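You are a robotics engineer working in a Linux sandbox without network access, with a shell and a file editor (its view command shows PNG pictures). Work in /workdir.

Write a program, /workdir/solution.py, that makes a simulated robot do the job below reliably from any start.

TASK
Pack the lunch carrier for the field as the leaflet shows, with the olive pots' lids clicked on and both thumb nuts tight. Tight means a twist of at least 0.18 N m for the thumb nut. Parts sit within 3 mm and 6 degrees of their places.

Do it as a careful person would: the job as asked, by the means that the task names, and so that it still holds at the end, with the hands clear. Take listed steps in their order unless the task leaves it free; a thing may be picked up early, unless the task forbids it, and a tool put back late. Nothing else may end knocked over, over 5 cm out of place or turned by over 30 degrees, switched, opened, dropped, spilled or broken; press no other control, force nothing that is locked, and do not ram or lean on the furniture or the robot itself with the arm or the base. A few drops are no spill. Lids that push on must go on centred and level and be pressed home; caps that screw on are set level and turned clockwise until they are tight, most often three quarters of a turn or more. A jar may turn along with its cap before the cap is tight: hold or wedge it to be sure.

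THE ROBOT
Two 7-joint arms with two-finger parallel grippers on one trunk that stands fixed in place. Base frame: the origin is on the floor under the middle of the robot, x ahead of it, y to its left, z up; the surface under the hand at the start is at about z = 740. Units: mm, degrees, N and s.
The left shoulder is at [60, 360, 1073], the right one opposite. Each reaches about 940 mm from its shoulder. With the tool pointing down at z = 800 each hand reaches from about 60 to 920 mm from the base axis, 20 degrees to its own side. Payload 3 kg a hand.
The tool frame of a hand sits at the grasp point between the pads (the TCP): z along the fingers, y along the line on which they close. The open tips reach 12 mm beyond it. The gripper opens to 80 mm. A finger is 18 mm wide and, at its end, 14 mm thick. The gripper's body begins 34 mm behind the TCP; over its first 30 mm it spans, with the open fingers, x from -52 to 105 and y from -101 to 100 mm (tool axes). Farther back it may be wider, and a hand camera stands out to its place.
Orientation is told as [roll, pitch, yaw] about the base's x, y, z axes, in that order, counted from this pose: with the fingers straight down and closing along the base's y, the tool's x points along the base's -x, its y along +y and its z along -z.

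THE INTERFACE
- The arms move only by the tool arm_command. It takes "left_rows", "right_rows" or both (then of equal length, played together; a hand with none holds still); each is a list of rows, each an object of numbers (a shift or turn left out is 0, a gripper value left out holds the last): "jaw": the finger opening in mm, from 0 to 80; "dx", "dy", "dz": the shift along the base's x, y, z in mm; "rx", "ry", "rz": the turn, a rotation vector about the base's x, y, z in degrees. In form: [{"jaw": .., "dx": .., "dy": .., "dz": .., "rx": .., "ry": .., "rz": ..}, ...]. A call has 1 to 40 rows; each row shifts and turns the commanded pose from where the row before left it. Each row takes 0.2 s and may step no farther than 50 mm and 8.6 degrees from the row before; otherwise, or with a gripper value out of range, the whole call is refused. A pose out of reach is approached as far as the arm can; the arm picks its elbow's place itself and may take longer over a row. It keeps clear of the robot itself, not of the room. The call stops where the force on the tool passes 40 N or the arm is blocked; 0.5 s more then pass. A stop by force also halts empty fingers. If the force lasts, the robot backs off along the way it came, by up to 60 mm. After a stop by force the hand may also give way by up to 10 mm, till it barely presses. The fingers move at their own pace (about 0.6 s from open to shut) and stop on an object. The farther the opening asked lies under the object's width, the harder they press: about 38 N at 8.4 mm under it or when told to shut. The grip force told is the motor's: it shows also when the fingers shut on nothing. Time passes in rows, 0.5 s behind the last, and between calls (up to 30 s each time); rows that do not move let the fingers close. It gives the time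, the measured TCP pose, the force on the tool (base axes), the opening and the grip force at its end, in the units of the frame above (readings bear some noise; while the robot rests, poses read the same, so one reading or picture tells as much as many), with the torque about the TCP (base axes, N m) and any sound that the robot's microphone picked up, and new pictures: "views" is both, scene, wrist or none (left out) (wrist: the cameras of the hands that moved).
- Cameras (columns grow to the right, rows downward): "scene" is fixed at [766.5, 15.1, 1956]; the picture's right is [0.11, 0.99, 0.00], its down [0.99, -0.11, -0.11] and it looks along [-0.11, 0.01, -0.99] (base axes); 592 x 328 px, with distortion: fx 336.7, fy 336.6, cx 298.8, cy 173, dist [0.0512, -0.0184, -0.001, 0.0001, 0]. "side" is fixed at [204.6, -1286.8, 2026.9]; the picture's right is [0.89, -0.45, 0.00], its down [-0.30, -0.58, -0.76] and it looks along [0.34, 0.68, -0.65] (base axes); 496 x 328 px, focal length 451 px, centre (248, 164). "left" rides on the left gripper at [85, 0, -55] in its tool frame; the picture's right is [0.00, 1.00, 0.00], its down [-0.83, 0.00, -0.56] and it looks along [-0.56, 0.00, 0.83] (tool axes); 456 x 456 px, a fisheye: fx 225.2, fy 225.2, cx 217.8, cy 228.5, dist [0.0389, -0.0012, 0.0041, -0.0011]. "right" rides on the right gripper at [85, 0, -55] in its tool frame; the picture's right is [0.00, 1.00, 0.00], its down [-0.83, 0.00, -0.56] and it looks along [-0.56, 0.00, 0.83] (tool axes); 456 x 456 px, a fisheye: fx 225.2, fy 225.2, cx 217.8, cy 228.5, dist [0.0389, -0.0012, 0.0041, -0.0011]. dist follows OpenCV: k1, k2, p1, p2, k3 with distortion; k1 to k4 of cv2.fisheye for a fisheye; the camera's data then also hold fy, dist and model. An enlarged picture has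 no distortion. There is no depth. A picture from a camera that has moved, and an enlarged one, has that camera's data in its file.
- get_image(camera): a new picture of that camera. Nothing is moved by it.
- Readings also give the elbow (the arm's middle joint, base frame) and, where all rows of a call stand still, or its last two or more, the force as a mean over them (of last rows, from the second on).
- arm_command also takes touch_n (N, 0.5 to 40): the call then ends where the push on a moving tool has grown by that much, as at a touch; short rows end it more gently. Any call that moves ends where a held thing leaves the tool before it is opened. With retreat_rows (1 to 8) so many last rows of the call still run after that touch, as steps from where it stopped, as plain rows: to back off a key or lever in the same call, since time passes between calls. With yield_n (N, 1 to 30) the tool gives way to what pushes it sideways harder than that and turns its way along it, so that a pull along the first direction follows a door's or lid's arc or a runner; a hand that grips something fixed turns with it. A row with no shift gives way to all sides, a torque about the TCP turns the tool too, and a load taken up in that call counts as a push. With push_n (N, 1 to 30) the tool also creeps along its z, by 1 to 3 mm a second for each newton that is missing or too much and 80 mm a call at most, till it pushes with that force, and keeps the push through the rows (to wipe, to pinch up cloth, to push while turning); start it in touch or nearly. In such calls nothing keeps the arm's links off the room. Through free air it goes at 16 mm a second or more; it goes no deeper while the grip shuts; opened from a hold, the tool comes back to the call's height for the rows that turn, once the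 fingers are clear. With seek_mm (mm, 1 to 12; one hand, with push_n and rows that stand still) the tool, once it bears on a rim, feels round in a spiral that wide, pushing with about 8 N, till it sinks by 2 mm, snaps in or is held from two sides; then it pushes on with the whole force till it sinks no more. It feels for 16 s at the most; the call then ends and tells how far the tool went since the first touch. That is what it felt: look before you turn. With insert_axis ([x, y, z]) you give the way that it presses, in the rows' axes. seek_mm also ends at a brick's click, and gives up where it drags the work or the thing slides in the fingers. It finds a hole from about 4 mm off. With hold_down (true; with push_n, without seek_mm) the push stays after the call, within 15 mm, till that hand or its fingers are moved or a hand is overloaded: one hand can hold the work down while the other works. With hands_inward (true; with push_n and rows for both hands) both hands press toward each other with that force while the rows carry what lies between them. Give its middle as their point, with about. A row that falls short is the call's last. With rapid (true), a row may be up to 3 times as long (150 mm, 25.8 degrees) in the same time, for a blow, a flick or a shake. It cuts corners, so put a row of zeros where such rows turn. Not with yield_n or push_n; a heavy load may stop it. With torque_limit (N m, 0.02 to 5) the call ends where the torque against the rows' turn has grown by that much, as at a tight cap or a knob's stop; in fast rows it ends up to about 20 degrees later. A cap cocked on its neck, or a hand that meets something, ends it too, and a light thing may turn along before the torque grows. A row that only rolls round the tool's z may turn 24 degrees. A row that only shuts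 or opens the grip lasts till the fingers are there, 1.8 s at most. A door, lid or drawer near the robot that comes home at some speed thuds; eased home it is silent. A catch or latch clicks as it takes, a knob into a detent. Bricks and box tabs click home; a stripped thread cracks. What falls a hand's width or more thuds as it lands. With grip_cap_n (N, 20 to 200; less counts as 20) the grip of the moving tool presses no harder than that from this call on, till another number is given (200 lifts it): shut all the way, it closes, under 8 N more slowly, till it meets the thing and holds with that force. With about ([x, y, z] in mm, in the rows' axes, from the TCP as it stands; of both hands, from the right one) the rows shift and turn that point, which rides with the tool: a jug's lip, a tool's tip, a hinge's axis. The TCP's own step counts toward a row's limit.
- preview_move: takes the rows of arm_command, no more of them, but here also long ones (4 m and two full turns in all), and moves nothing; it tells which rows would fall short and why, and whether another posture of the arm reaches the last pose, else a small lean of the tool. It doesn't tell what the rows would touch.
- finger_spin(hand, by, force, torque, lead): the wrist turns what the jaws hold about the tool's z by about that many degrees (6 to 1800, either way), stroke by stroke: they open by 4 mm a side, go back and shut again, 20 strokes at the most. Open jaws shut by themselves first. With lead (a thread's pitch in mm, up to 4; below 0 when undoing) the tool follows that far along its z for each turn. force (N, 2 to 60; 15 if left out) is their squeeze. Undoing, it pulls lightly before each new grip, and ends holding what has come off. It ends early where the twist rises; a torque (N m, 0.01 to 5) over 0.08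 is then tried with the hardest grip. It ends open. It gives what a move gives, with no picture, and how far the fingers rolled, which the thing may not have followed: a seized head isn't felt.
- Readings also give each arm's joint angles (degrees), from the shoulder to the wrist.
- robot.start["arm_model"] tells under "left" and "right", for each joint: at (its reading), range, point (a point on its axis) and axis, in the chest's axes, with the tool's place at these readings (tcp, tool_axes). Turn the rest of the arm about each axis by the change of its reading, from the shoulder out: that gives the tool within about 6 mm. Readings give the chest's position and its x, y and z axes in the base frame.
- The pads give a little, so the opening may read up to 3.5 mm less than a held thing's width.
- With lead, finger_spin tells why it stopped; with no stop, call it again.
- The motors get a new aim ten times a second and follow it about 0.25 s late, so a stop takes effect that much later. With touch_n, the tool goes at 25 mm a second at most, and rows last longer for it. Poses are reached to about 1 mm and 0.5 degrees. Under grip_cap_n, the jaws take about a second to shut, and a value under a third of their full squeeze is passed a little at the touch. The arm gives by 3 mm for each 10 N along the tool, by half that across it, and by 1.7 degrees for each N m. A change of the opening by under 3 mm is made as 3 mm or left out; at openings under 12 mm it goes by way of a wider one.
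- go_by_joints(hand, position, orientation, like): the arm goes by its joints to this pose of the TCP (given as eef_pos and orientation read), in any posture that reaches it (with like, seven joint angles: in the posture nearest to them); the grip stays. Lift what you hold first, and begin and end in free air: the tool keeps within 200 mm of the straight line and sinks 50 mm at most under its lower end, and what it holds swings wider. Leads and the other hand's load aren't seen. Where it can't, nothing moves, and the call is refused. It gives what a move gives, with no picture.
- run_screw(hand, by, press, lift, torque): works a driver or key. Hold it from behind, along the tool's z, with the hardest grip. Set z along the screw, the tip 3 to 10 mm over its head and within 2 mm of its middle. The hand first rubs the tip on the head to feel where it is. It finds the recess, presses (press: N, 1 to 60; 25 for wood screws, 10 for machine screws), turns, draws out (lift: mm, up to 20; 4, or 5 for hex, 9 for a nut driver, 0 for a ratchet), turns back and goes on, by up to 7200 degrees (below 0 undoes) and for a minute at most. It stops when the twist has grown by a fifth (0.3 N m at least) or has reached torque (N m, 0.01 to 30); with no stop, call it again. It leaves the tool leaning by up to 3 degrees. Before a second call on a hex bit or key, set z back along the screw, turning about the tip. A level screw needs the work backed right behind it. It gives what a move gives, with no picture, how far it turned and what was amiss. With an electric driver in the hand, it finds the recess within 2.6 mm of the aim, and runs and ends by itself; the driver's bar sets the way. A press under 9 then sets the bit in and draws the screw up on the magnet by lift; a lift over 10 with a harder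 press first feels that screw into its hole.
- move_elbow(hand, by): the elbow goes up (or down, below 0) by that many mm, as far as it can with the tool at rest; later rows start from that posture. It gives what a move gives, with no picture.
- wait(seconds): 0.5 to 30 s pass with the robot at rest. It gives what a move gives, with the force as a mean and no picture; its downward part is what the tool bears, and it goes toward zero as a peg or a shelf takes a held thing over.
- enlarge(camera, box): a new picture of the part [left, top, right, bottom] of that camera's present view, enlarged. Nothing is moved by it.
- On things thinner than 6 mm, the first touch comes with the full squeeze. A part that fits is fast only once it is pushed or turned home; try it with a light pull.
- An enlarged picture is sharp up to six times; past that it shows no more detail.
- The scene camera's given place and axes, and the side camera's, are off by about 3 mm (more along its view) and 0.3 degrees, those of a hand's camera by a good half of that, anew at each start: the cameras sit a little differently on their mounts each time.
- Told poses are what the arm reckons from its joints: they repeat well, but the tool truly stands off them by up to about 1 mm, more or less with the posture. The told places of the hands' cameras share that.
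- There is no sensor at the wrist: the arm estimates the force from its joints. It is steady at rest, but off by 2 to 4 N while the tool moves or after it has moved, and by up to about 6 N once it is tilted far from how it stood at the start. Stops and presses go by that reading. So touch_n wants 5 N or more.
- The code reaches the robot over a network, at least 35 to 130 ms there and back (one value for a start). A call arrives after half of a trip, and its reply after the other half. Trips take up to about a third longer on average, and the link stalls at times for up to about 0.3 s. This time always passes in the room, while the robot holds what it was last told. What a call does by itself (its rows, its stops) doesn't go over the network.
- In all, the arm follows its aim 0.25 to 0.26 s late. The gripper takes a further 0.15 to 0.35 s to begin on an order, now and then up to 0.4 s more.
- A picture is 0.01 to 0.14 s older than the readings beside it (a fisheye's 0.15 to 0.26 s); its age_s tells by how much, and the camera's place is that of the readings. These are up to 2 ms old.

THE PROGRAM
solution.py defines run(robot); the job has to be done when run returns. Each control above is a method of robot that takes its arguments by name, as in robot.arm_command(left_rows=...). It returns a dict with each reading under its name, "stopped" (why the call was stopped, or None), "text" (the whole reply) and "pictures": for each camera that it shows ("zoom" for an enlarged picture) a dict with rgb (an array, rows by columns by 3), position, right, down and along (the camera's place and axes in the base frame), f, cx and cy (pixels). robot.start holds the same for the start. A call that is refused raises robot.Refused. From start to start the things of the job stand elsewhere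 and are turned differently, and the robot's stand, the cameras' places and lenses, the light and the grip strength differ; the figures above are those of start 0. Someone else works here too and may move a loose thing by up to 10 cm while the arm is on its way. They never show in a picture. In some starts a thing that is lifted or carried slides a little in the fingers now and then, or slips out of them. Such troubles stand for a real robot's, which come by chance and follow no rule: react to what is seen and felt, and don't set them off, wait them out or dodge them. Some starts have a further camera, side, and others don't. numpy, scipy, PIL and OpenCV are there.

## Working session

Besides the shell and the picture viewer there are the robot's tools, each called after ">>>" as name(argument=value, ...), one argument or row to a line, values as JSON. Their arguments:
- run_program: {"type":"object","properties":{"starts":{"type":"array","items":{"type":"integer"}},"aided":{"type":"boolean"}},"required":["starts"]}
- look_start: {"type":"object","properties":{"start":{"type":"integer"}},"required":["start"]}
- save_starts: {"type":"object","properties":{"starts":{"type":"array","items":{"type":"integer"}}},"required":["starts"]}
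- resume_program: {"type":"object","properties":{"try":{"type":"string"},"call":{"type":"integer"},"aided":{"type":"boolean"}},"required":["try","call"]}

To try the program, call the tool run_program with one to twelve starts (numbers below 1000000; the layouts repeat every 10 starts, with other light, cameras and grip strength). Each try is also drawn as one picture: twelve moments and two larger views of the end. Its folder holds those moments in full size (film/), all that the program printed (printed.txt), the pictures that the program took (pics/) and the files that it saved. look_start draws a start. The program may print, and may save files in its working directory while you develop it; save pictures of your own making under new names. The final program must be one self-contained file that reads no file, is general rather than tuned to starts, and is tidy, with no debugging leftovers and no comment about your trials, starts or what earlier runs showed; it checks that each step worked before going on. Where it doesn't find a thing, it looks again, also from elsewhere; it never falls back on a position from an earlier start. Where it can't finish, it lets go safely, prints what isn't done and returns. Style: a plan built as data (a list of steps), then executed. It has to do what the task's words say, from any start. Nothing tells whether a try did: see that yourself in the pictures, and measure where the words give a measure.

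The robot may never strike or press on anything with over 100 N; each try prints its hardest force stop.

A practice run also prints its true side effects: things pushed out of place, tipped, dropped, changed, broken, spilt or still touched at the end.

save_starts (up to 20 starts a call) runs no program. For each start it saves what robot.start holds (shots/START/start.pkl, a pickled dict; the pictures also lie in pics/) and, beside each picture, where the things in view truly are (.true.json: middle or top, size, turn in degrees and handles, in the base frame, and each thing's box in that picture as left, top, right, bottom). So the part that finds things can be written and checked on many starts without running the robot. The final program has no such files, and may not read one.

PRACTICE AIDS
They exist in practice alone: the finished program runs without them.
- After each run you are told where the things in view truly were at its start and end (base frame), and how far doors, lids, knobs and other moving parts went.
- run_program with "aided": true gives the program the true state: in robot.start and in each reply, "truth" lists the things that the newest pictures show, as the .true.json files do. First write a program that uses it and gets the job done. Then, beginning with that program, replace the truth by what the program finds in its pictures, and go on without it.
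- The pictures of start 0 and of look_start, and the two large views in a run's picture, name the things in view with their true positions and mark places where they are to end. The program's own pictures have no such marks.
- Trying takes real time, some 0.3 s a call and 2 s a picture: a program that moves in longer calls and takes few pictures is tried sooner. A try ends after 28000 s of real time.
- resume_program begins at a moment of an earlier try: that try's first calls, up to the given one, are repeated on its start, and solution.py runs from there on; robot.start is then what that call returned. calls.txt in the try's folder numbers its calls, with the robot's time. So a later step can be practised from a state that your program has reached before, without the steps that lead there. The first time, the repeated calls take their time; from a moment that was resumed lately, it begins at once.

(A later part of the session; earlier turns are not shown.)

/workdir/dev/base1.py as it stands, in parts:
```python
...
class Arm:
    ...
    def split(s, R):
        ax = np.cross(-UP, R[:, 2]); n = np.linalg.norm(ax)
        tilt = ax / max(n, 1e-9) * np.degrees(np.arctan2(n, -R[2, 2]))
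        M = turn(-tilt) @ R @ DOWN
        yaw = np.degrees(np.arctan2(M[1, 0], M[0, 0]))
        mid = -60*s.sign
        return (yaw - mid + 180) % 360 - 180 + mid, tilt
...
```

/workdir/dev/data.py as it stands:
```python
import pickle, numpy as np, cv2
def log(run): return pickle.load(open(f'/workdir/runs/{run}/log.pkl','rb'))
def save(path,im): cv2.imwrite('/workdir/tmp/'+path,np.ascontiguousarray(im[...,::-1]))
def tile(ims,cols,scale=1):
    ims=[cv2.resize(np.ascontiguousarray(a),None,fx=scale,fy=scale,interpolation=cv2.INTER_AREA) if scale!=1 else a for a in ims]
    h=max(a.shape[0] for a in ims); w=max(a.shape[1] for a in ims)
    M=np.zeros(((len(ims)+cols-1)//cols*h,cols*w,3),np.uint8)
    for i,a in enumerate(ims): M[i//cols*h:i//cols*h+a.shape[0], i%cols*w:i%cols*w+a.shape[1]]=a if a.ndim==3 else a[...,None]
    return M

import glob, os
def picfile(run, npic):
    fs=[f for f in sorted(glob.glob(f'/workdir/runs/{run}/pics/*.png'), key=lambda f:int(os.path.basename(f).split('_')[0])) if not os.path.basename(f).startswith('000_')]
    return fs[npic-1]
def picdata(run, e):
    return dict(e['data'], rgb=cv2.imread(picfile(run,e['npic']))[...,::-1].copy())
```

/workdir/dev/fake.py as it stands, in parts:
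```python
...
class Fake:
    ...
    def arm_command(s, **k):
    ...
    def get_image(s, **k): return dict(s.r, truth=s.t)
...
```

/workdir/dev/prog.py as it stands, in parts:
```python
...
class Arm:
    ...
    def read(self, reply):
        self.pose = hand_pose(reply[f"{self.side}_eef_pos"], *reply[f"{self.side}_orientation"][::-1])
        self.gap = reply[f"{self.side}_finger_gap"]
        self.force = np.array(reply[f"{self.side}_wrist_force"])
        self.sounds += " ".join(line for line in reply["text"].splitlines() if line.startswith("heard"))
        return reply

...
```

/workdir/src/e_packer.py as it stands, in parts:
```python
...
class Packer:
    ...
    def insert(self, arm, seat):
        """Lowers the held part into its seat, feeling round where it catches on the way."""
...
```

```bash
cd /workdir; cat > tmp/nt.py <<'E'
import sys; sys.path.insert(0,'dev')
from data import *
run,step=sys.argv[1:3]
sp={int(l.split()[0][1:]):l.split() for l in open(f'runs/{run}/dbg.txt') if ' spin ' in l}
last=0;k=0
for e in log(run):
    if e['step']!=step or not e['truth']: continue
    t=e['truth']; t=t['things'] if isinstance(t,dict) else t
    n=[o for o in t if 'nut' in o['name'] and np.linalg.norm(np.array(o['centre'][:2])-e['found'][:2,3])<9]; f=[o for o in t if 'frame' in o['name']]
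    s=[f"{v[2]}/{v[5]}/{v[6]}{'' if v[15]=='None' else 'S'}" for c,v in sp.items() if last<c<e['n']]; last=e['n']; k+=1
    if int(sys.argv[3])<=k<=int(sys.argv[4]): print(e['n'],s[-3:],[(o['yaw'],o['foot_top_z'][0]) for o in n],[(o['centre'][:2],o['yaw']) for o in f])
if len(sys.argv)>5: print(n)
E
python3 tmp/nt.py 028_start39 'tighten right nut' 7 24 1; python3 tmp/nt.py 028_start37 'tighten right nut' 8 24;  python3 tmp/nt.py 028_start34 'tighten left nut' 8 18
```

```text
656 ['96/96.0/2', '96/96.0/2', '96/96.0/2'] [] [([786.0, 7.0], -91.0)]
664 ['96/96.0/2', '96/96.0/2', '96/96.0/2'] [] [([786.0, 7.0], -91.0)]
672 ['96/96.0/2', '96/96.0/2', '96/96.0/2'] [] [([786.0, 7.0], -90.0)]
680 ['96/96.0/2', '96/96.0/2', '96/96.0/2'] [] [([787.0, 7.0], -90.0)]
684 ['96/2.0/2S'] [] [([787.0, 7.0], -90.0)]
691 ['30/30.0/2', '96/96.0/3', '96/96.0/3'] [] [([787.0, 7.0], -90.0)]
695 ['96/63.0/2S'] [] [([787.0, 7.0], -90.0)]
702 ['30/30.0/2', '96/96.0/3', '96/96.0/3'] [] [([788.0, 7.0], -91.0)]
710 ['96/96.0/3', '96/96.0/3', '96/96.0/3'] [] [([788.0, 7.0], -91.0)]
719 ['96/96.0/3', '96/96.0/3', '96/96.0/3'] [] [([789.0, 7.0], -91.0)]
724 [] [] [([789.0, 7.0], -91.0)]
728 ['96/56.0/2S'] [] [([789.0, 7.0], -91.0)]
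733 ['30/30.0/2', '96/63.0/2S'] [] [([789.0, 7.0], -90.0)]
738 ['30/30.0/2', '96/56.0/2S'] [] [([790.0, 8.0], -90.0)]
741 ['30/30.0/2'] [] [([790.0, 7.0], -90.0)]
749 ['96/96.0/3', '96/96.0/3', '96/96.0/3'] [] [([790.0, 7.0], -90.0)]
757 ['96/96.0/3', '96/96.0/3', '96/22.0/2S'] [] [([791.0, 8.0], -91.0)]
760 ['30/30.0/2'] [] [([791.0, 7.0], -91.0)]
[]
586 ['96/96.0/2', '96/96.0/2', '96/96.0/2'] [] [([779.0, 5.0], -89.0)]
594 ['96/96.0/2', '96/96.0/2', '96/96.0/2'] [] [([779.0, 5.0], -89.0)]
602 ['96/96.0/2', '96/96.0/2', '96/96.0/2'] [] [([780.0, 5.0], -89.0)]
606 ['96/22.0/2S'] [] [([780.0, 5.0], -90.0)]
613 ['30/30.0/1', '96/96.0/2', '96/59.0/2S'] [] [([780.0, 5.0], -90.0)]
616 ['30/30.0/1'] [] [([780.0, 4.0], -90.0)]
624 ['96/96.0/2', '96/96.0/3', '96/76.0/2S'] [] [([780.0, 4.0], -91.0)]
627 ['30/30.0/1'] [] [([780.0, 4.0], -91.0)]
631 ['96/69.0/2S'] [] [([780.0, 4.0], -91.0)]
636 ['30/30.0/1', '96/53.0/2S'] [] [([781.0, 4.0], -91.0)]
641 ['30/30.0/1', '96/76.0/2S'] [] [([782.0, 5.0], -91.0)]
644 ['30/30.0/1'] [] [([781.0, 5.0], -91.0)]
650 ['96/96.0/2', '96/76.0/2S'] [] [([781.0, 5.0], -92.0)]
655 ['30/30.0/1', '96/76.0/2S'] [] [([781.0, 4.0], -92.0)]
659 ['30/30.0/1'] [] [([781.0, 4.0], -92.0)]
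664 [] [] [([781.0, 4.0], -92.0)]
668 ['96/69.0/2S'] [] [([782.0, 5.0], -92.0)]
894 ['96/96.0/2', '96/96.0/2', '96/96.0/2'] [(107.0, 923.0)] [([781.0, 4.0], -93.0)]
902 ['96/96.0/2', '96/96.0/2', '96/96.0/2'] [(-162.0, 922.0)] [([781.0, 3.0], -93.0)]
910 ['96/96.0/2', '96/96.0/2', '96/63.0/3S'] [(-65.0, 922.0)] [([780.0, 3.0], -92.0)]
913 ['30/30.0/1'] [(-66.0, 922.0)] [([781.0, 3.0], -93.0)]
919 ['96/96.0/3', '96/0.0/2S'] [(-67.0, 922.0)] [([781.0, 3.0], -93.0)]
924 ['30/30.0/1', '96/1.0/2S'] [(-67.0, 922.0)] [([781.0, 3.0], -93.0)]
927 ['30/30.0/1'] [(-67.0, 922.0)] [([781.0, 3.0], -93.0)]
931 ['96/1.0/2S'] [(-67.0, 922.0)] [([780.0, 3.0], -93.0)]
936 ['30/30.0/1', '96/1.0/2S'] [(-67.0, 922.0)] [([780.0, 3.0], -93.0)]
941 ['30/30.0/1', '96/2.0/2S'] [(-68.0, 922.0)] [([780.0, 3.0], -93.0)]
944 ['30/30.0/1'] [(-68.0, 922.0)] [([780.0, 3.0], -93.0)]
```

```bash
cd /workdir; python3 - <<'E'
import sys; sys.path.insert(0,'dev')
from data import *
for run,n in (('028_start39',684),('028_start34',913)):
    e=[e for e in log(run) if e['n']==n][0]; t=e['truth']
    print(type(t), list(t.keys()) if isinstance(t,dict) else '')
    t=t['things'] if isinstance(t,dict) else t
    print([o for o in t if 'nut' in o['name']]); print([o['name'] for o in t])
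E
cat dev/spins.py; python3 - <<'E'
import re
t=open('/workdir/runs/028_start37/texts.txt').read().split('\n#')
for b in t:
    n=int(b.lstrip('#').split()[0])
    if 596<=n<=632:
        g=lambda k:(re.search(k+r': (.*)',b) or [0,''])[1]
        print(n,b.split()[1],(re.search(r"'rz': ([-\d.]+)",b) or re.search(r"'by': ([-\d.]+)",b))[1],g('clock'),g('right_orientation'),g('right_ft_torque'),g('fingers rolled'),g('strokes'),g('stopped')[:9])
E
```

```text
<class 'list'> 
[{'name': 'thumb nut', 'centre': [645.0, -375.0, 746.0], 'size': [27.0, 27.0, 13.0], 'yaw': -105.0, 'tilt': 0, 'foot_top_z': [740.0, 753.0]}]
['carrier frame', 'red lunch tin', 'stuffed pepper', 'stuffed pepper', 'stuffed pepper', 'stuffed pepper', 'blue lunch tin', 'olive pot', 'olive pot', 'cream lunch tin', 'sesame bread ring', 'carrier lid', 'carrier handle', 'olive pot lid', 'olive pot lid', 'thumb nut']
<class 'list'> 
[{'name': 'thumb nut', 'centre': [785.0, 82.0, 928.0], 'size': [27.0, 27.0, 13.0], 'yaw': -66.0, 'tilt': 0, 'foot_top_z': [922.0, 935.0]}]
['carrier frame', 'red lunch tin', 'stuffed pepper', 'stuffed pepper', 'stuffed pepper', 'stuffed pepper', 'blue lunch tin', 'olive pot', 'olive pot', 'cream lunch tin', 'sesame bread ring', 'carrier lid', 'carrier handle', 'olive pot lid', 'olive pot lid', 'thumb nut']
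import re,sys
for run in sys.argv[1:]:
    t=open(f'/workdir/runs/{run}/texts.txt').read()
    blocks=re.split(r'\n(?=#\d+ )',t)
    print(run)
    for i,b in enumerate(blocks):
        if 'finger_spin' in b.split('\n')[0]:
            h='left' if "'left'" in b.split('\n')[0] else 'right'
            g=lambda k,b: (re.search(rf'{k}: (.*)',b) or [0,''])[1]
            if 'finger_spin' not in blocks[i-1].split('\n')[0]:
                p=blocks[i-1]; print('  before',h,g(h+'_eef_pos',p),g(h+'_orientation',p),g(h+'_joint angles',p),g(h+'_finger_gap',p))
            extra=[l.strip() for l in b.split('\n')[1:] if not re.match(r'\s*(left_|right_|chest|clock|fingers rolled|strokes)',l)]
            print('  ',b.split()[0],g(h+'_eef_pos',b),g(h+'_orientation',b),g(h+'_joint angles',b),g(h+'_finger_gap',b),g('fingers rolled',b),g('strokes',b),[e[:60] for e in extra])
596 finger_spin 96 1352.5 [-0.3, 0.0, 43.6] [-0.04, -0.02, -0.07] 96.0 2 
597 arm_command 95.8 1356.0 [0.4, 0.1, 139.3] [-0.11, -0.09, 0.0]   
598 finger_spin 96 1364.1 [0.3, 0.3, 43.3] [-0.2, 0.12, -0.11] 96.0 2 
599 arm_command 96.1 1367.7 [-0.2, 0.2, 139.2] [-0.06, -0.07, -0.15]   
600 finger_spin 96 1375.9 [-0.1, -0.3, 43.4] [-0.18, -0.21, -0.03] 96.0 2 
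601 arm_command 48.0 1378.5 [0.1, 0.3, 91.2] [-0.25, -0.22, -0.09]   
603 arm_command 48.2 1381.1 [0.1, -0.2, 139.6] [-0.06, -0.07, -0.1]   
604 finger_spin 96 1394.7 [0.0, -0.3, 107.8] [-0.07, -0.01, 0.0] 22.0 2 the twist
605 arm_command -16.4 1396.5 [0.3, 0.0, 91.4] [-0.19, 0.08, -0.11]   
607 finger_spin 30 1403.8 [0.0, -0.2, 61.0] [-0.24, -0.17, -0.05] 30.0 1 
608 arm_command 78.4 1407.0 [-0.2, 0.2, 139.5] [-0.29, -0.19, -0.11]   
609 finger_spin 96 1416.8 [0.0, -0.2, 43.7] [-0.43, -0.2, -0.02] 96.0 2 
610 arm_command 95.7 1420.4 [-0.1, 0.2, 139.0] [-0.27, -0.16, 0.06]   
611 finger_spin 96 1437.1 [0.0, 0.1, 103.8] [-0.15, -0.19, -0.04] 59.0 2 the twist
612 arm_command -12.4 1438.7 [-0.1, 0.0, 91.7] [-0.22, -0.03, -0.08]   
614 finger_spin 30 1446.0 [0.0, -0.1, 61.4] [-0.47, -0.11, -0.03] 30.0 1 
615 arm_command 30.0 1448.0 [-0.1, 0.0, 91.4] [-0.44, -0.04, -0.24]   
617 arm_command 48.0 1450.5 [-0.1, -0.3, 139.5] [-0.25, -0.12, -0.06]   
618 finger_spin 96 1460.3 [0.0, 0.1, 43.3] [-0.2, -0.22, -0.07] 96.0 2 
619 arm_command 96.1 1463.8 [0.0, 0.0, 139.7] [-0.2, -0.13, -0.27]   
620 finger_spin 96 1483.2 [0.0, -0.1, 20.0] [-0.45, -0.02, -0.17] 96.0 3 
621 arm_command 119.4 1487.4 [0.1, 0.0, 139.5] [-0.06, 0.11, 0.0]   
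622 finger_spin 96 1504.3 [0.0, 0.0, 101.6] [0.04, -0.19, -0.12] 76.0 2 the twist
623 arm_command -10.2 1505.9 [-0.1, -0.1, 91.4] [-0.13, -0.04, -0.01]   
625 finger_spin 30 1513.3 [0.0, -0.2, 61.2] [-0.32, -0.25, -0.2] 30.0 1 
626 arm_command 30.2 1515.5 [0.0, 0.3, 91.7] [-0.31, -0.04, -0.24]   
628 arm_command 47.7 1518.0 [-0.2, -0.1, 139.2] [-0.35, 0.01, -0.04]   
629 finger_spin 96 1534.8 [-0.1, -0.1, 102.2] [-0.37, 0.02, -0.15] 69.0 2 the twist
630 arm_command -10.8 1536.4 [0.0, -0.2, 91.4] [-0.15, -0.17, -0.21]   
632 finger_spin 30 1543.7 [0.0, 0.0, 61.3] [-0.09, -0.18, 0.01] 30.0 1 
```

```bash
cd /workdir; grep -h heard runs/028_*/dbg.txt | sed 's/[0-9.]\+/N/g' | sort | uniq -c; cp solution.py tmp/sol_028.py; cat > solution.py <<'E'
import numpy as np
def run(robot):
    r = robot.wait(seconds=0.5)
    h = "left" if r["left_eef_pos"][2] < r["right_eef_pos"][2] else "right"
    P0 = np.array(r[h+"_eef_pos"]); Y0 = r[h+"_orientation"][2]
    S = dict(r=r)
    def cmd(rows, **k):
        S["r"] = robot.arm_command(**{h+"_rows": rows}, **k); return S["r"]
    def tz(r): return r[h+"_ft_torque"][2]
    def to(y):
        d = (Y0 + y - S["r"][h+"_orientation"][2] + 180) % 360 - 180; n = int(abs(d)/8)+1; e = (P0 - S["r"][h+"_eef_pos"])/n
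        return cmd([dict(rz=d/n, dx=e[0], dy=e[1], dz=e[2])]*n)
    def truth():
        t = robot.get_image(camera=h)["truth"]
        return [(o["name"][-5:], o["yaw"]) for o in t if ("nut" in o["name"] and np.hypot(*(P0[:2]-o["centre"][:2])) < 15) or "frame" in o["name"]]
    def stroke(by, step, cap=200, parts=1, **k):
        to(by/2); a = tz(S["r"]); r = cmd([dict(jaw=0)], grip_cap_n=cap); b = tz(r); g = r[h+"_finger_force"]; ts = []
        for _ in range(parts):
            n = int(round(abs(by)/parts/step)); r = cmd([dict(rz=-by/parts/n)]*n, **k); ts.append(tz(r))
            if r["stopped"]: break
        y = round((r[h+"_orientation"][2] - Y0 - by/2 + 180) % 360 - 180, 1); st = (r["stopped"] or "")[:40]
        w = tz(robot.wait(seconds=1)); o = tz(cmd([dict(jaw=36)])); o2 = tz(robot.wait(seconds=1))
        print(by, step, "grip", g, "before", a, b, "turn", ts, y, "wait", w, "open", o, o2, "HELD %.2f" % (ts[-1]-o), truth(), st)
    print(truth())
    for _ in range(4): stroke(90, 5, parts=6)
    for by, step in ((5, 1), (10, 1), (20, 2), (40, 8), (40, 2)): stroke(by, step)
    stroke(20, 2, cap=20)
    for tl in (0.2, 0.3, 0.4): stroke(60, 2, torque_limit=tl)
    for by in (-3, -6, -10, -20, -20): stroke(by, 1)
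E
```

```text
     22     heard: snap
      1     heard: thud
```

>>> resume_program(
  try="runs/028_start34",
  call=902,
  aided=true,
)

```text
start 34: the program ran to its end; ended at 2538 s after 148 calls; force stops 0; side effects: none; picture: runs/029_start34/film.png
truly, at the start (base frame, mm): carrier frame middle [811.0, 20.0, 835.0], turned -92.0 degrees; red lunch tin middle [803.0, 230.0, 767.0], turned -89.0 degrees; stuffed pepper middle [644.0, 360.0, 759.0], turned -63.0 degrees; stuffed pepper middle [606.0, 291.0, 759.0], turned -78.0 degrees; stuffed pepper middle [624.0, 222.0, 759.0], turned -23.0 degrees; stuffed pepper middle [606.0, 144.0, 759.0], turned -30.0 degrees; blue lunch tin middle [819.0, -191.0, 767.0], turned -88.0 degrees; olive pot middle [601.0, -173.0, 754.0], turned -62.0 degrees; olive pot middle [700.0, -204.0, 754.0], turned -83.0 degrees; cream lunch tin middle [797.0, 435.0, 767.0], turned -16.0 degrees; sesame bread ring middle [654.0, -45.0, 752.0], turned -117.0 degrees; carrier lid middle [819.0, -373.0, 751.0], turned -88.0 degrees; carrier handle middle [687.0, 176.0, 761.0], turned -93.0 degrees; olive pot lid middle [592.0, -314.0, 745.0], turned -94.0 degrees; olive pot lid middle [703.0, -291.0, 745.0], turned -93.0 degrees; thumb nut middle [715.0, -421.0, 746.0], turned -88.0 degrees
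truly, at the end (base frame, mm): carrier frame middle [716.0, 66.0, 835.0], turned 167.0 degrees; red lunch tin middle [717.0, 66.0, 772.0], turned 168.0 degrees; stuffed pepper middle [749.0, 88.0, 771.0], turned 169.0 degrees; stuffed pepper middle [697.0, 96.0, 771.0], turned 155.0 degrees; stuffed pepper middle [737.0, 35.0, 771.0], turned -133.0 degrees; stuffed pepper middle [686.0, 45.0, 771.0], turned -136.0 degrees; blue lunch tin middle [717.0, 66.0, 822.0], turned 168.0 degrees; olive pot middle [687.0, 72.0, 816.0], turned -162.0 degrees; olive pot middle [747.0, 61.0, 816.0], turned -170.0 degrees; cream lunch tin middle [716.0, 66.0, 872.0], turned 168.0 degrees; sesame bread ring middle [718.0, 65.0, 864.0], turned 155.0 degrees; carrier lid middle [717.0, 66.0, 906.0], turned -143.0 degrees; carrier handle middle [716.0, 67.0, 938.0], turned 167.0 degrees; olive pot lid middle [687.0, 72.0, 828.0], turned -178.0 degrees; olive pot lid middle [747.0, 61.0, 828.0], turned -168.0 degrees; thumb nut middle [793.0, 49.0, 928.0], turned -177.0 degrees
[('frame', -93.0), ('b nut', -162.0)]
90 5 grip 40.8 before -0.37 -0.4 turn [-0.31, -0.38, -0.25, -0.11, -0.27, -0.33] -89.9 wait -0.37 open -0.35 -0.37 HELD 0.02 [('frame', -93.0), ('b nut', 108.0)] 
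90 5 grip 41.2 before -0.22 -0.16 turn [-0.25, -0.24, -0.25, -0.46, -0.16, -0.29] -89.9 wait -0.29 open -0.27 -0.26 HELD -0.02 [('frame', -94.0), ('b nut', 19.0)] 
90 5 grip 41.0 before -0.34 -0.24 turn [-0.41, -0.29, -0.15, -0.24, -0.28, 0.05] -89.8 wait -0.18 open -0.25 -0.26 HELD 0.30 [('frame', -94.0), ('b nut', -69.0)] 
90 5 grip 40.6 before -0.3 -0.25 turn [-0.07, -0.01, -0.09, 0.07, 0.12, 0.04] -89.3 wait -0.06 open -0.31 -0.31 HELD 0.35 [('frame', -175.0), ('b nut', -158.0)] 
5 1 grip 40.9 before -0.45 -0.42 turn [0.08] -4.1 wait -0.01 open -0.22 -0.22 HELD 0.30 [('frame', -177.0), ('b nut', -160.0)] 
10 1 grip 40.9 before -0.3 -0.62 turn [0.1] -9.3 wait -0.08 open -0.37 -0.37 HELD 0.47 [('frame', -179.0), ('b nut', -162.0)] 
20 2 grip 41.4 before -0.47 -0.61 turn [-0.12] -19.5 wait -0.18 open -0.4 -0.43 HELD 0.28 [('frame', 177.0), ('b nut', -167.0)] 
40 8 grip 41.2 before -0.27 -0.22 turn [-0.41] -40.6 wait -0.4 open -0.4 -0.42 HELD -0.01 [('frame', 172.0)] stopped in row 5 (left hand): the held t
40 2 grip 31.4 before -0.32 -0.3 turn [-0.27] -40.0 wait -0.28 open -0.46 -0.47 HELD 0.19 [('frame', 171.0)] 
20 2 grip 7.6 before -0.27 -0.31 turn [-0.45] -19.8 wait -0.43 open -0.43 -0.47 HELD -0.02 [('frame', 171.0)] 
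60 2 grip 31.5 before -0.25 -0.34 turn [-0.22] -53.4 wait -0.21 open -0.22 -0.22 HELD 0.00 [('frame', 170.0)] stopped in row 28 (left hand): the torqu
60 2 grip 31.3 before -0.35 -0.26 turn [-0.19] -60.2 wait -0.18 open -0.15 -0.13 HELD -0.04 [('frame', 168.0)] 
60 2 grip 32.0 before -0.44 -0.43 turn [-0.45] -59.9 wait -0.47 open -0.35 -0.37 HELD -0.10 [('frame', 167.0)] 
-3 1 grip 31.6 before -0.32 -0.3 turn [-0.25] 2.6 wait -0.24 open -0.27 -0.24 HELD 0.02 [('frame', 167.0)] 
-6 1 grip 31.9 before -0.32 -0.23 turn [-0.3] 6.4 wait -0.3 open -0.31 -0.3 HELD 0.01 [('frame', 167.0)] 
-10 1 grip 32.2 before -0.3 -0.32 turn [-0.32] 10.0 wait -0.31 open -0.31 -0.32 HELD -0.01 [('frame', 167.0)] 
-20 1 grip 32.2 before -0.39 -0.4 turn [-0.27] 19.7 wait -0.28 open -0.25 -0.25 HELD -0.02 [('frame', 167.0)] 
-20 1 grip 31.8 before -0.27 -0.27 turn [-0.33] 19.6 wait -0.32 open -0.33 -0.31 HELD 0.00 [('frame', 167.0)]
```

```bash
cd /workdir/runs; sed -n '/== put right nut/,$p' 028_start33/dbg.txt | cut -c1-170 | head -48; echo; sed -n '/== put red tin/,$p' 028_start28/dbg.txt | cut -c1-170 | head -12
```

```text
== put right nut (call 570)
  #573 p123 fit stud 0.57 at [778.8 -74.6 740. ] yaw -88.9 d [ 0.64 -0.12]
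  #576 p125 fit thumb nut 0.80 at [ 721.9 -379.4  740. ] yaw 0.0 d [ 0.51 -0.81]
  grip thumb nut [([66.0, -0.0, 0.0], 8.5), ([45.0, 0.0, 0.0], 51.0)]
  #581 p126 fit thumb nut 0.75 at [ 722.1 -379.1  740. ] yaw 45.0 d [0.38 0.09]
    stop: stopped in row 9 (right hand touch [[779.1, -73.9, 945.3]] [[0.2, -0.2, -0.2]]
  lowered: left 2.8 side [0.  0.4] F [ 0.2 -0.2 -0.2] gap 26.4
  #594 p127 hand thumb nut 0.75 at [779.8 -72.4 935.8] yaw 66.0 d [-1.88  1.71  0.12]
    stop: stopped in row 12 (right han touch [[778.6, -75.5, 943.4]] [[0.6, -0.1, 1.3]]
  lowered: left -0.7 side [0.2 1. ] F [ 0.6 -0.1  1.3] gap 26.4
  #603 p128 fit thumb nut 0.47 at [781.  -66.1 926.5] yaw -88.9 d [-8.44  2.36]
  #605 p129 fit stud 0.45 at [775.8  83.2 740. ] yaw -88.9 d [ 0.79 -0.13]
  #607 p130 fit stud 0.19 at [779.9 -76.1 740. ] yaw -88.9 d [1.5  1.06]
  #608 p131 fit thumb nut 0.47 at [781.3 -66.4 926.5] yaw -88.9 d [-8.18  2.64]
  #610 p132 fit cream tin 0.59 at [780.2   5.1 845. ] yaw -88.9 d [-0.15  1.54] | err [2.2 1.1 0. ] yaw -89.0 tilt 0
  #612 p133 fit cream tin 0.59 at [780.   5. 845.] yaw -88.9 d [ 0.05 -0.22] | err [2. 1. 0.] yaw -89.0 tilt 0
  #614 p134 fit stud 0.45 at [775.7  83.  740. ] yaw -88.0 d [ 1.1  -0.28]
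  #616 p135 fit stud 0.15 at [782.7 -78.5 740. ] yaw -88.0 d [4.09 1.14]
  #617 p136 fit thumb nut 0.47 at [781.3 -66.5 926.5] yaw -88.0 d [-7.94  0.23]
  #619 p137 fit cream tin 0.59 at [779.8   5.3 845. ] yaw -88.0 d [-0.31 -0.16] | err [1.8 1.3 0. ] yaw -89.0 tilt 0
  #621 p138 fit cream tin 0.59 at [780.    5.1 845. ] yaw -88.0 d [0.19 0.16] | err [2.  1.1 0. ] yaw -89.0 tilt 0
  #623 p139 fit stud 0.46 at [775.5  83.  740. ] yaw -88.0 d [ 1.16 -0.51]
  #625 p140 fit stud 0.16 at [782.4 -78.4 740. ] yaw -88.0 d [4.11 0.89]
  #626 p141 fit thumb nut 0.46 at [781.4 -66.3 926.5] yaw -88.0 d [-8.06  0.25]
  #628 p142 fit cream tin 0.59 at [780.    4.9 845. ] yaw -88.0 d [0.2 0. ] | err [2.  0.9 0. ] yaw -89.0 tilt 0
  #630 p143 fit cream tin 0.58 at [780.1   4.9 845. ] yaw -88.0 d [-0.01  0.03] | err [2.1 0.9 0. ] yaw -89.0 tilt 0
put right nut: the carrier is not to be found
  #632 p144 fit stud 0.16 at [782.6 -78.5 740. ] yaw -88.0 d [3.98 1.02]
  #633 p145 fit thumb nut 0.47 at [781.4 -66.4 926.5] yaw -88.0 d [-8.17  0.27]
  #635 p146 fit stud 0.45 at [775.9  83.1 740. ] yaw -88.0 d [ 0.92 -0.15]
  #637 p147 fit stud 0.16 at [782.8 -77.9 740. ] yaw -88.0 d [3.41 1.22]
  #638 p148 fit thumb nut 0.47 at [781.4 -66.2 926.5] yaw -88.0 d [-8.28  0.21]
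  #640 p149 fit cream tin 0.59 at [780.1   5.2 845. ] yaw -88.0 d [-0.24  0.06] | err [2.1 1.2 0. ] yaw -89.0 tilt 0
  #642 p150 fit cream tin 0.59 at [780.1   5.1 845. ] yaw -88.0 d [ 0.09 -0.  ] | err [2.1 1.1 0. ] yaw -89.0 tilt 0
  #644 p151 fit stud 0.44 at [775.8  83.  740. ] yaw -88.0 d [ 1.18 -0.29]
  #646 p152 fit stud 0.15 at [782.4 -78.1 740. ] yaw -88.0 d [3.74 0.82]
  #647 p153 fit thumb nut 0.48 at [781.2 -66.2 926.5] yaw -88.0 d [-8.18  0.05]
  #649 p154 fit cream tin 0.59 at [780.1   4.9 845. ] yaw -88.0 d [ 0.15 -0.03] | err [2.1 0.9 0. ] yaw -89.0 tilt 0
  #651 p155 fit cream tin 0.58 at [779.9   5.  845. ] yaw -88.0 d [-0.02 -0.2 ] | err [1.9 1.  0. ] yaw -89.0 tilt 0
  #653 p156 fit stud 0.46 at [775.7  83.3 740. ] yaw -88.0 d [ 0.71 -0.11]
  #655 p157 fit stud 0.18 at [774.2 -75.7 740. ] yaw -88.0 d [ 0.9 -7.1]
  #656 p158 fit thumb nut 0.47 at [781.3 -66.  926.5] yaw -88.0 d [-8.46  0.37]
  #658 p159 fit cream tin 0.59 at [780.   5. 845.] yaw -88.0 d [-0.02  0.14] | err [2. 1. 0.] yaw -89.0 tilt 0
  #660 p160 fit cream tin 0.59 at [779.9   5.  845. ] yaw -88.0 d [-0.06 -0.09] | err [1.9 1.  0. ] yaw -89.0 tilt 0
put right nut: the carrier is not to be found
  #662 p161 fit stud 0.15 at [782.3 -78.3 740. ] yaw -88.0 d [3.9  0.84]
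  #663 p162 fit thumb nut 0.47 at [781.2 -66.5 926.5] yaw -88.0 d [-7.95  0.22]
  #665 p163 fit stud 0.46 at [775.7  83.4 740. ] yaw -88.0 d [ 0.71 -0.19]

== put red tin (call 59)
  #61 p27 fit stud 0.54 at [810.  99. 740.] yaw -90.0 d [2.1  0.15]
  #63 p28 fit stud 0.51 at [809.8 -59.  740. ] yaw -90.0 d [ 2.04 -0.06]
  #66 p30 fit red tin 0.67 at [850.9 239.3 740. ] yaw 75.4 d [ 0.43 -1.28 -0.6 ] | err [0.9 0.3 0. ] yaw -105.0 tilt 0
  grip red tin [([-113.0, -0.0, 0.0], 15.1), ([-128.0, -0.0, 0.0], 35.3)]
  #70 p31 fit red tin 0.08 at [849.5 237.9 740. ] yaw 70.5 d [-1.79  1.03 -4.9 ]
put red tin: the red tin has been moved
  #74 p32 fit stud 0.56 at [809.6  98.5 740. ] yaw -90.1 d [ 0.51 -0.45]
  #76 p33 fit stud 0.51 at [810. -59. 740.] yaw -90.1 d [-0.03  0.2 ]
  #78 new [] gone [('red tin', 851, 239)]
  #83 new [('thumb nut', 606, -368)] gone []
  #86 new [('red tin', 918, 225)] gone []
```

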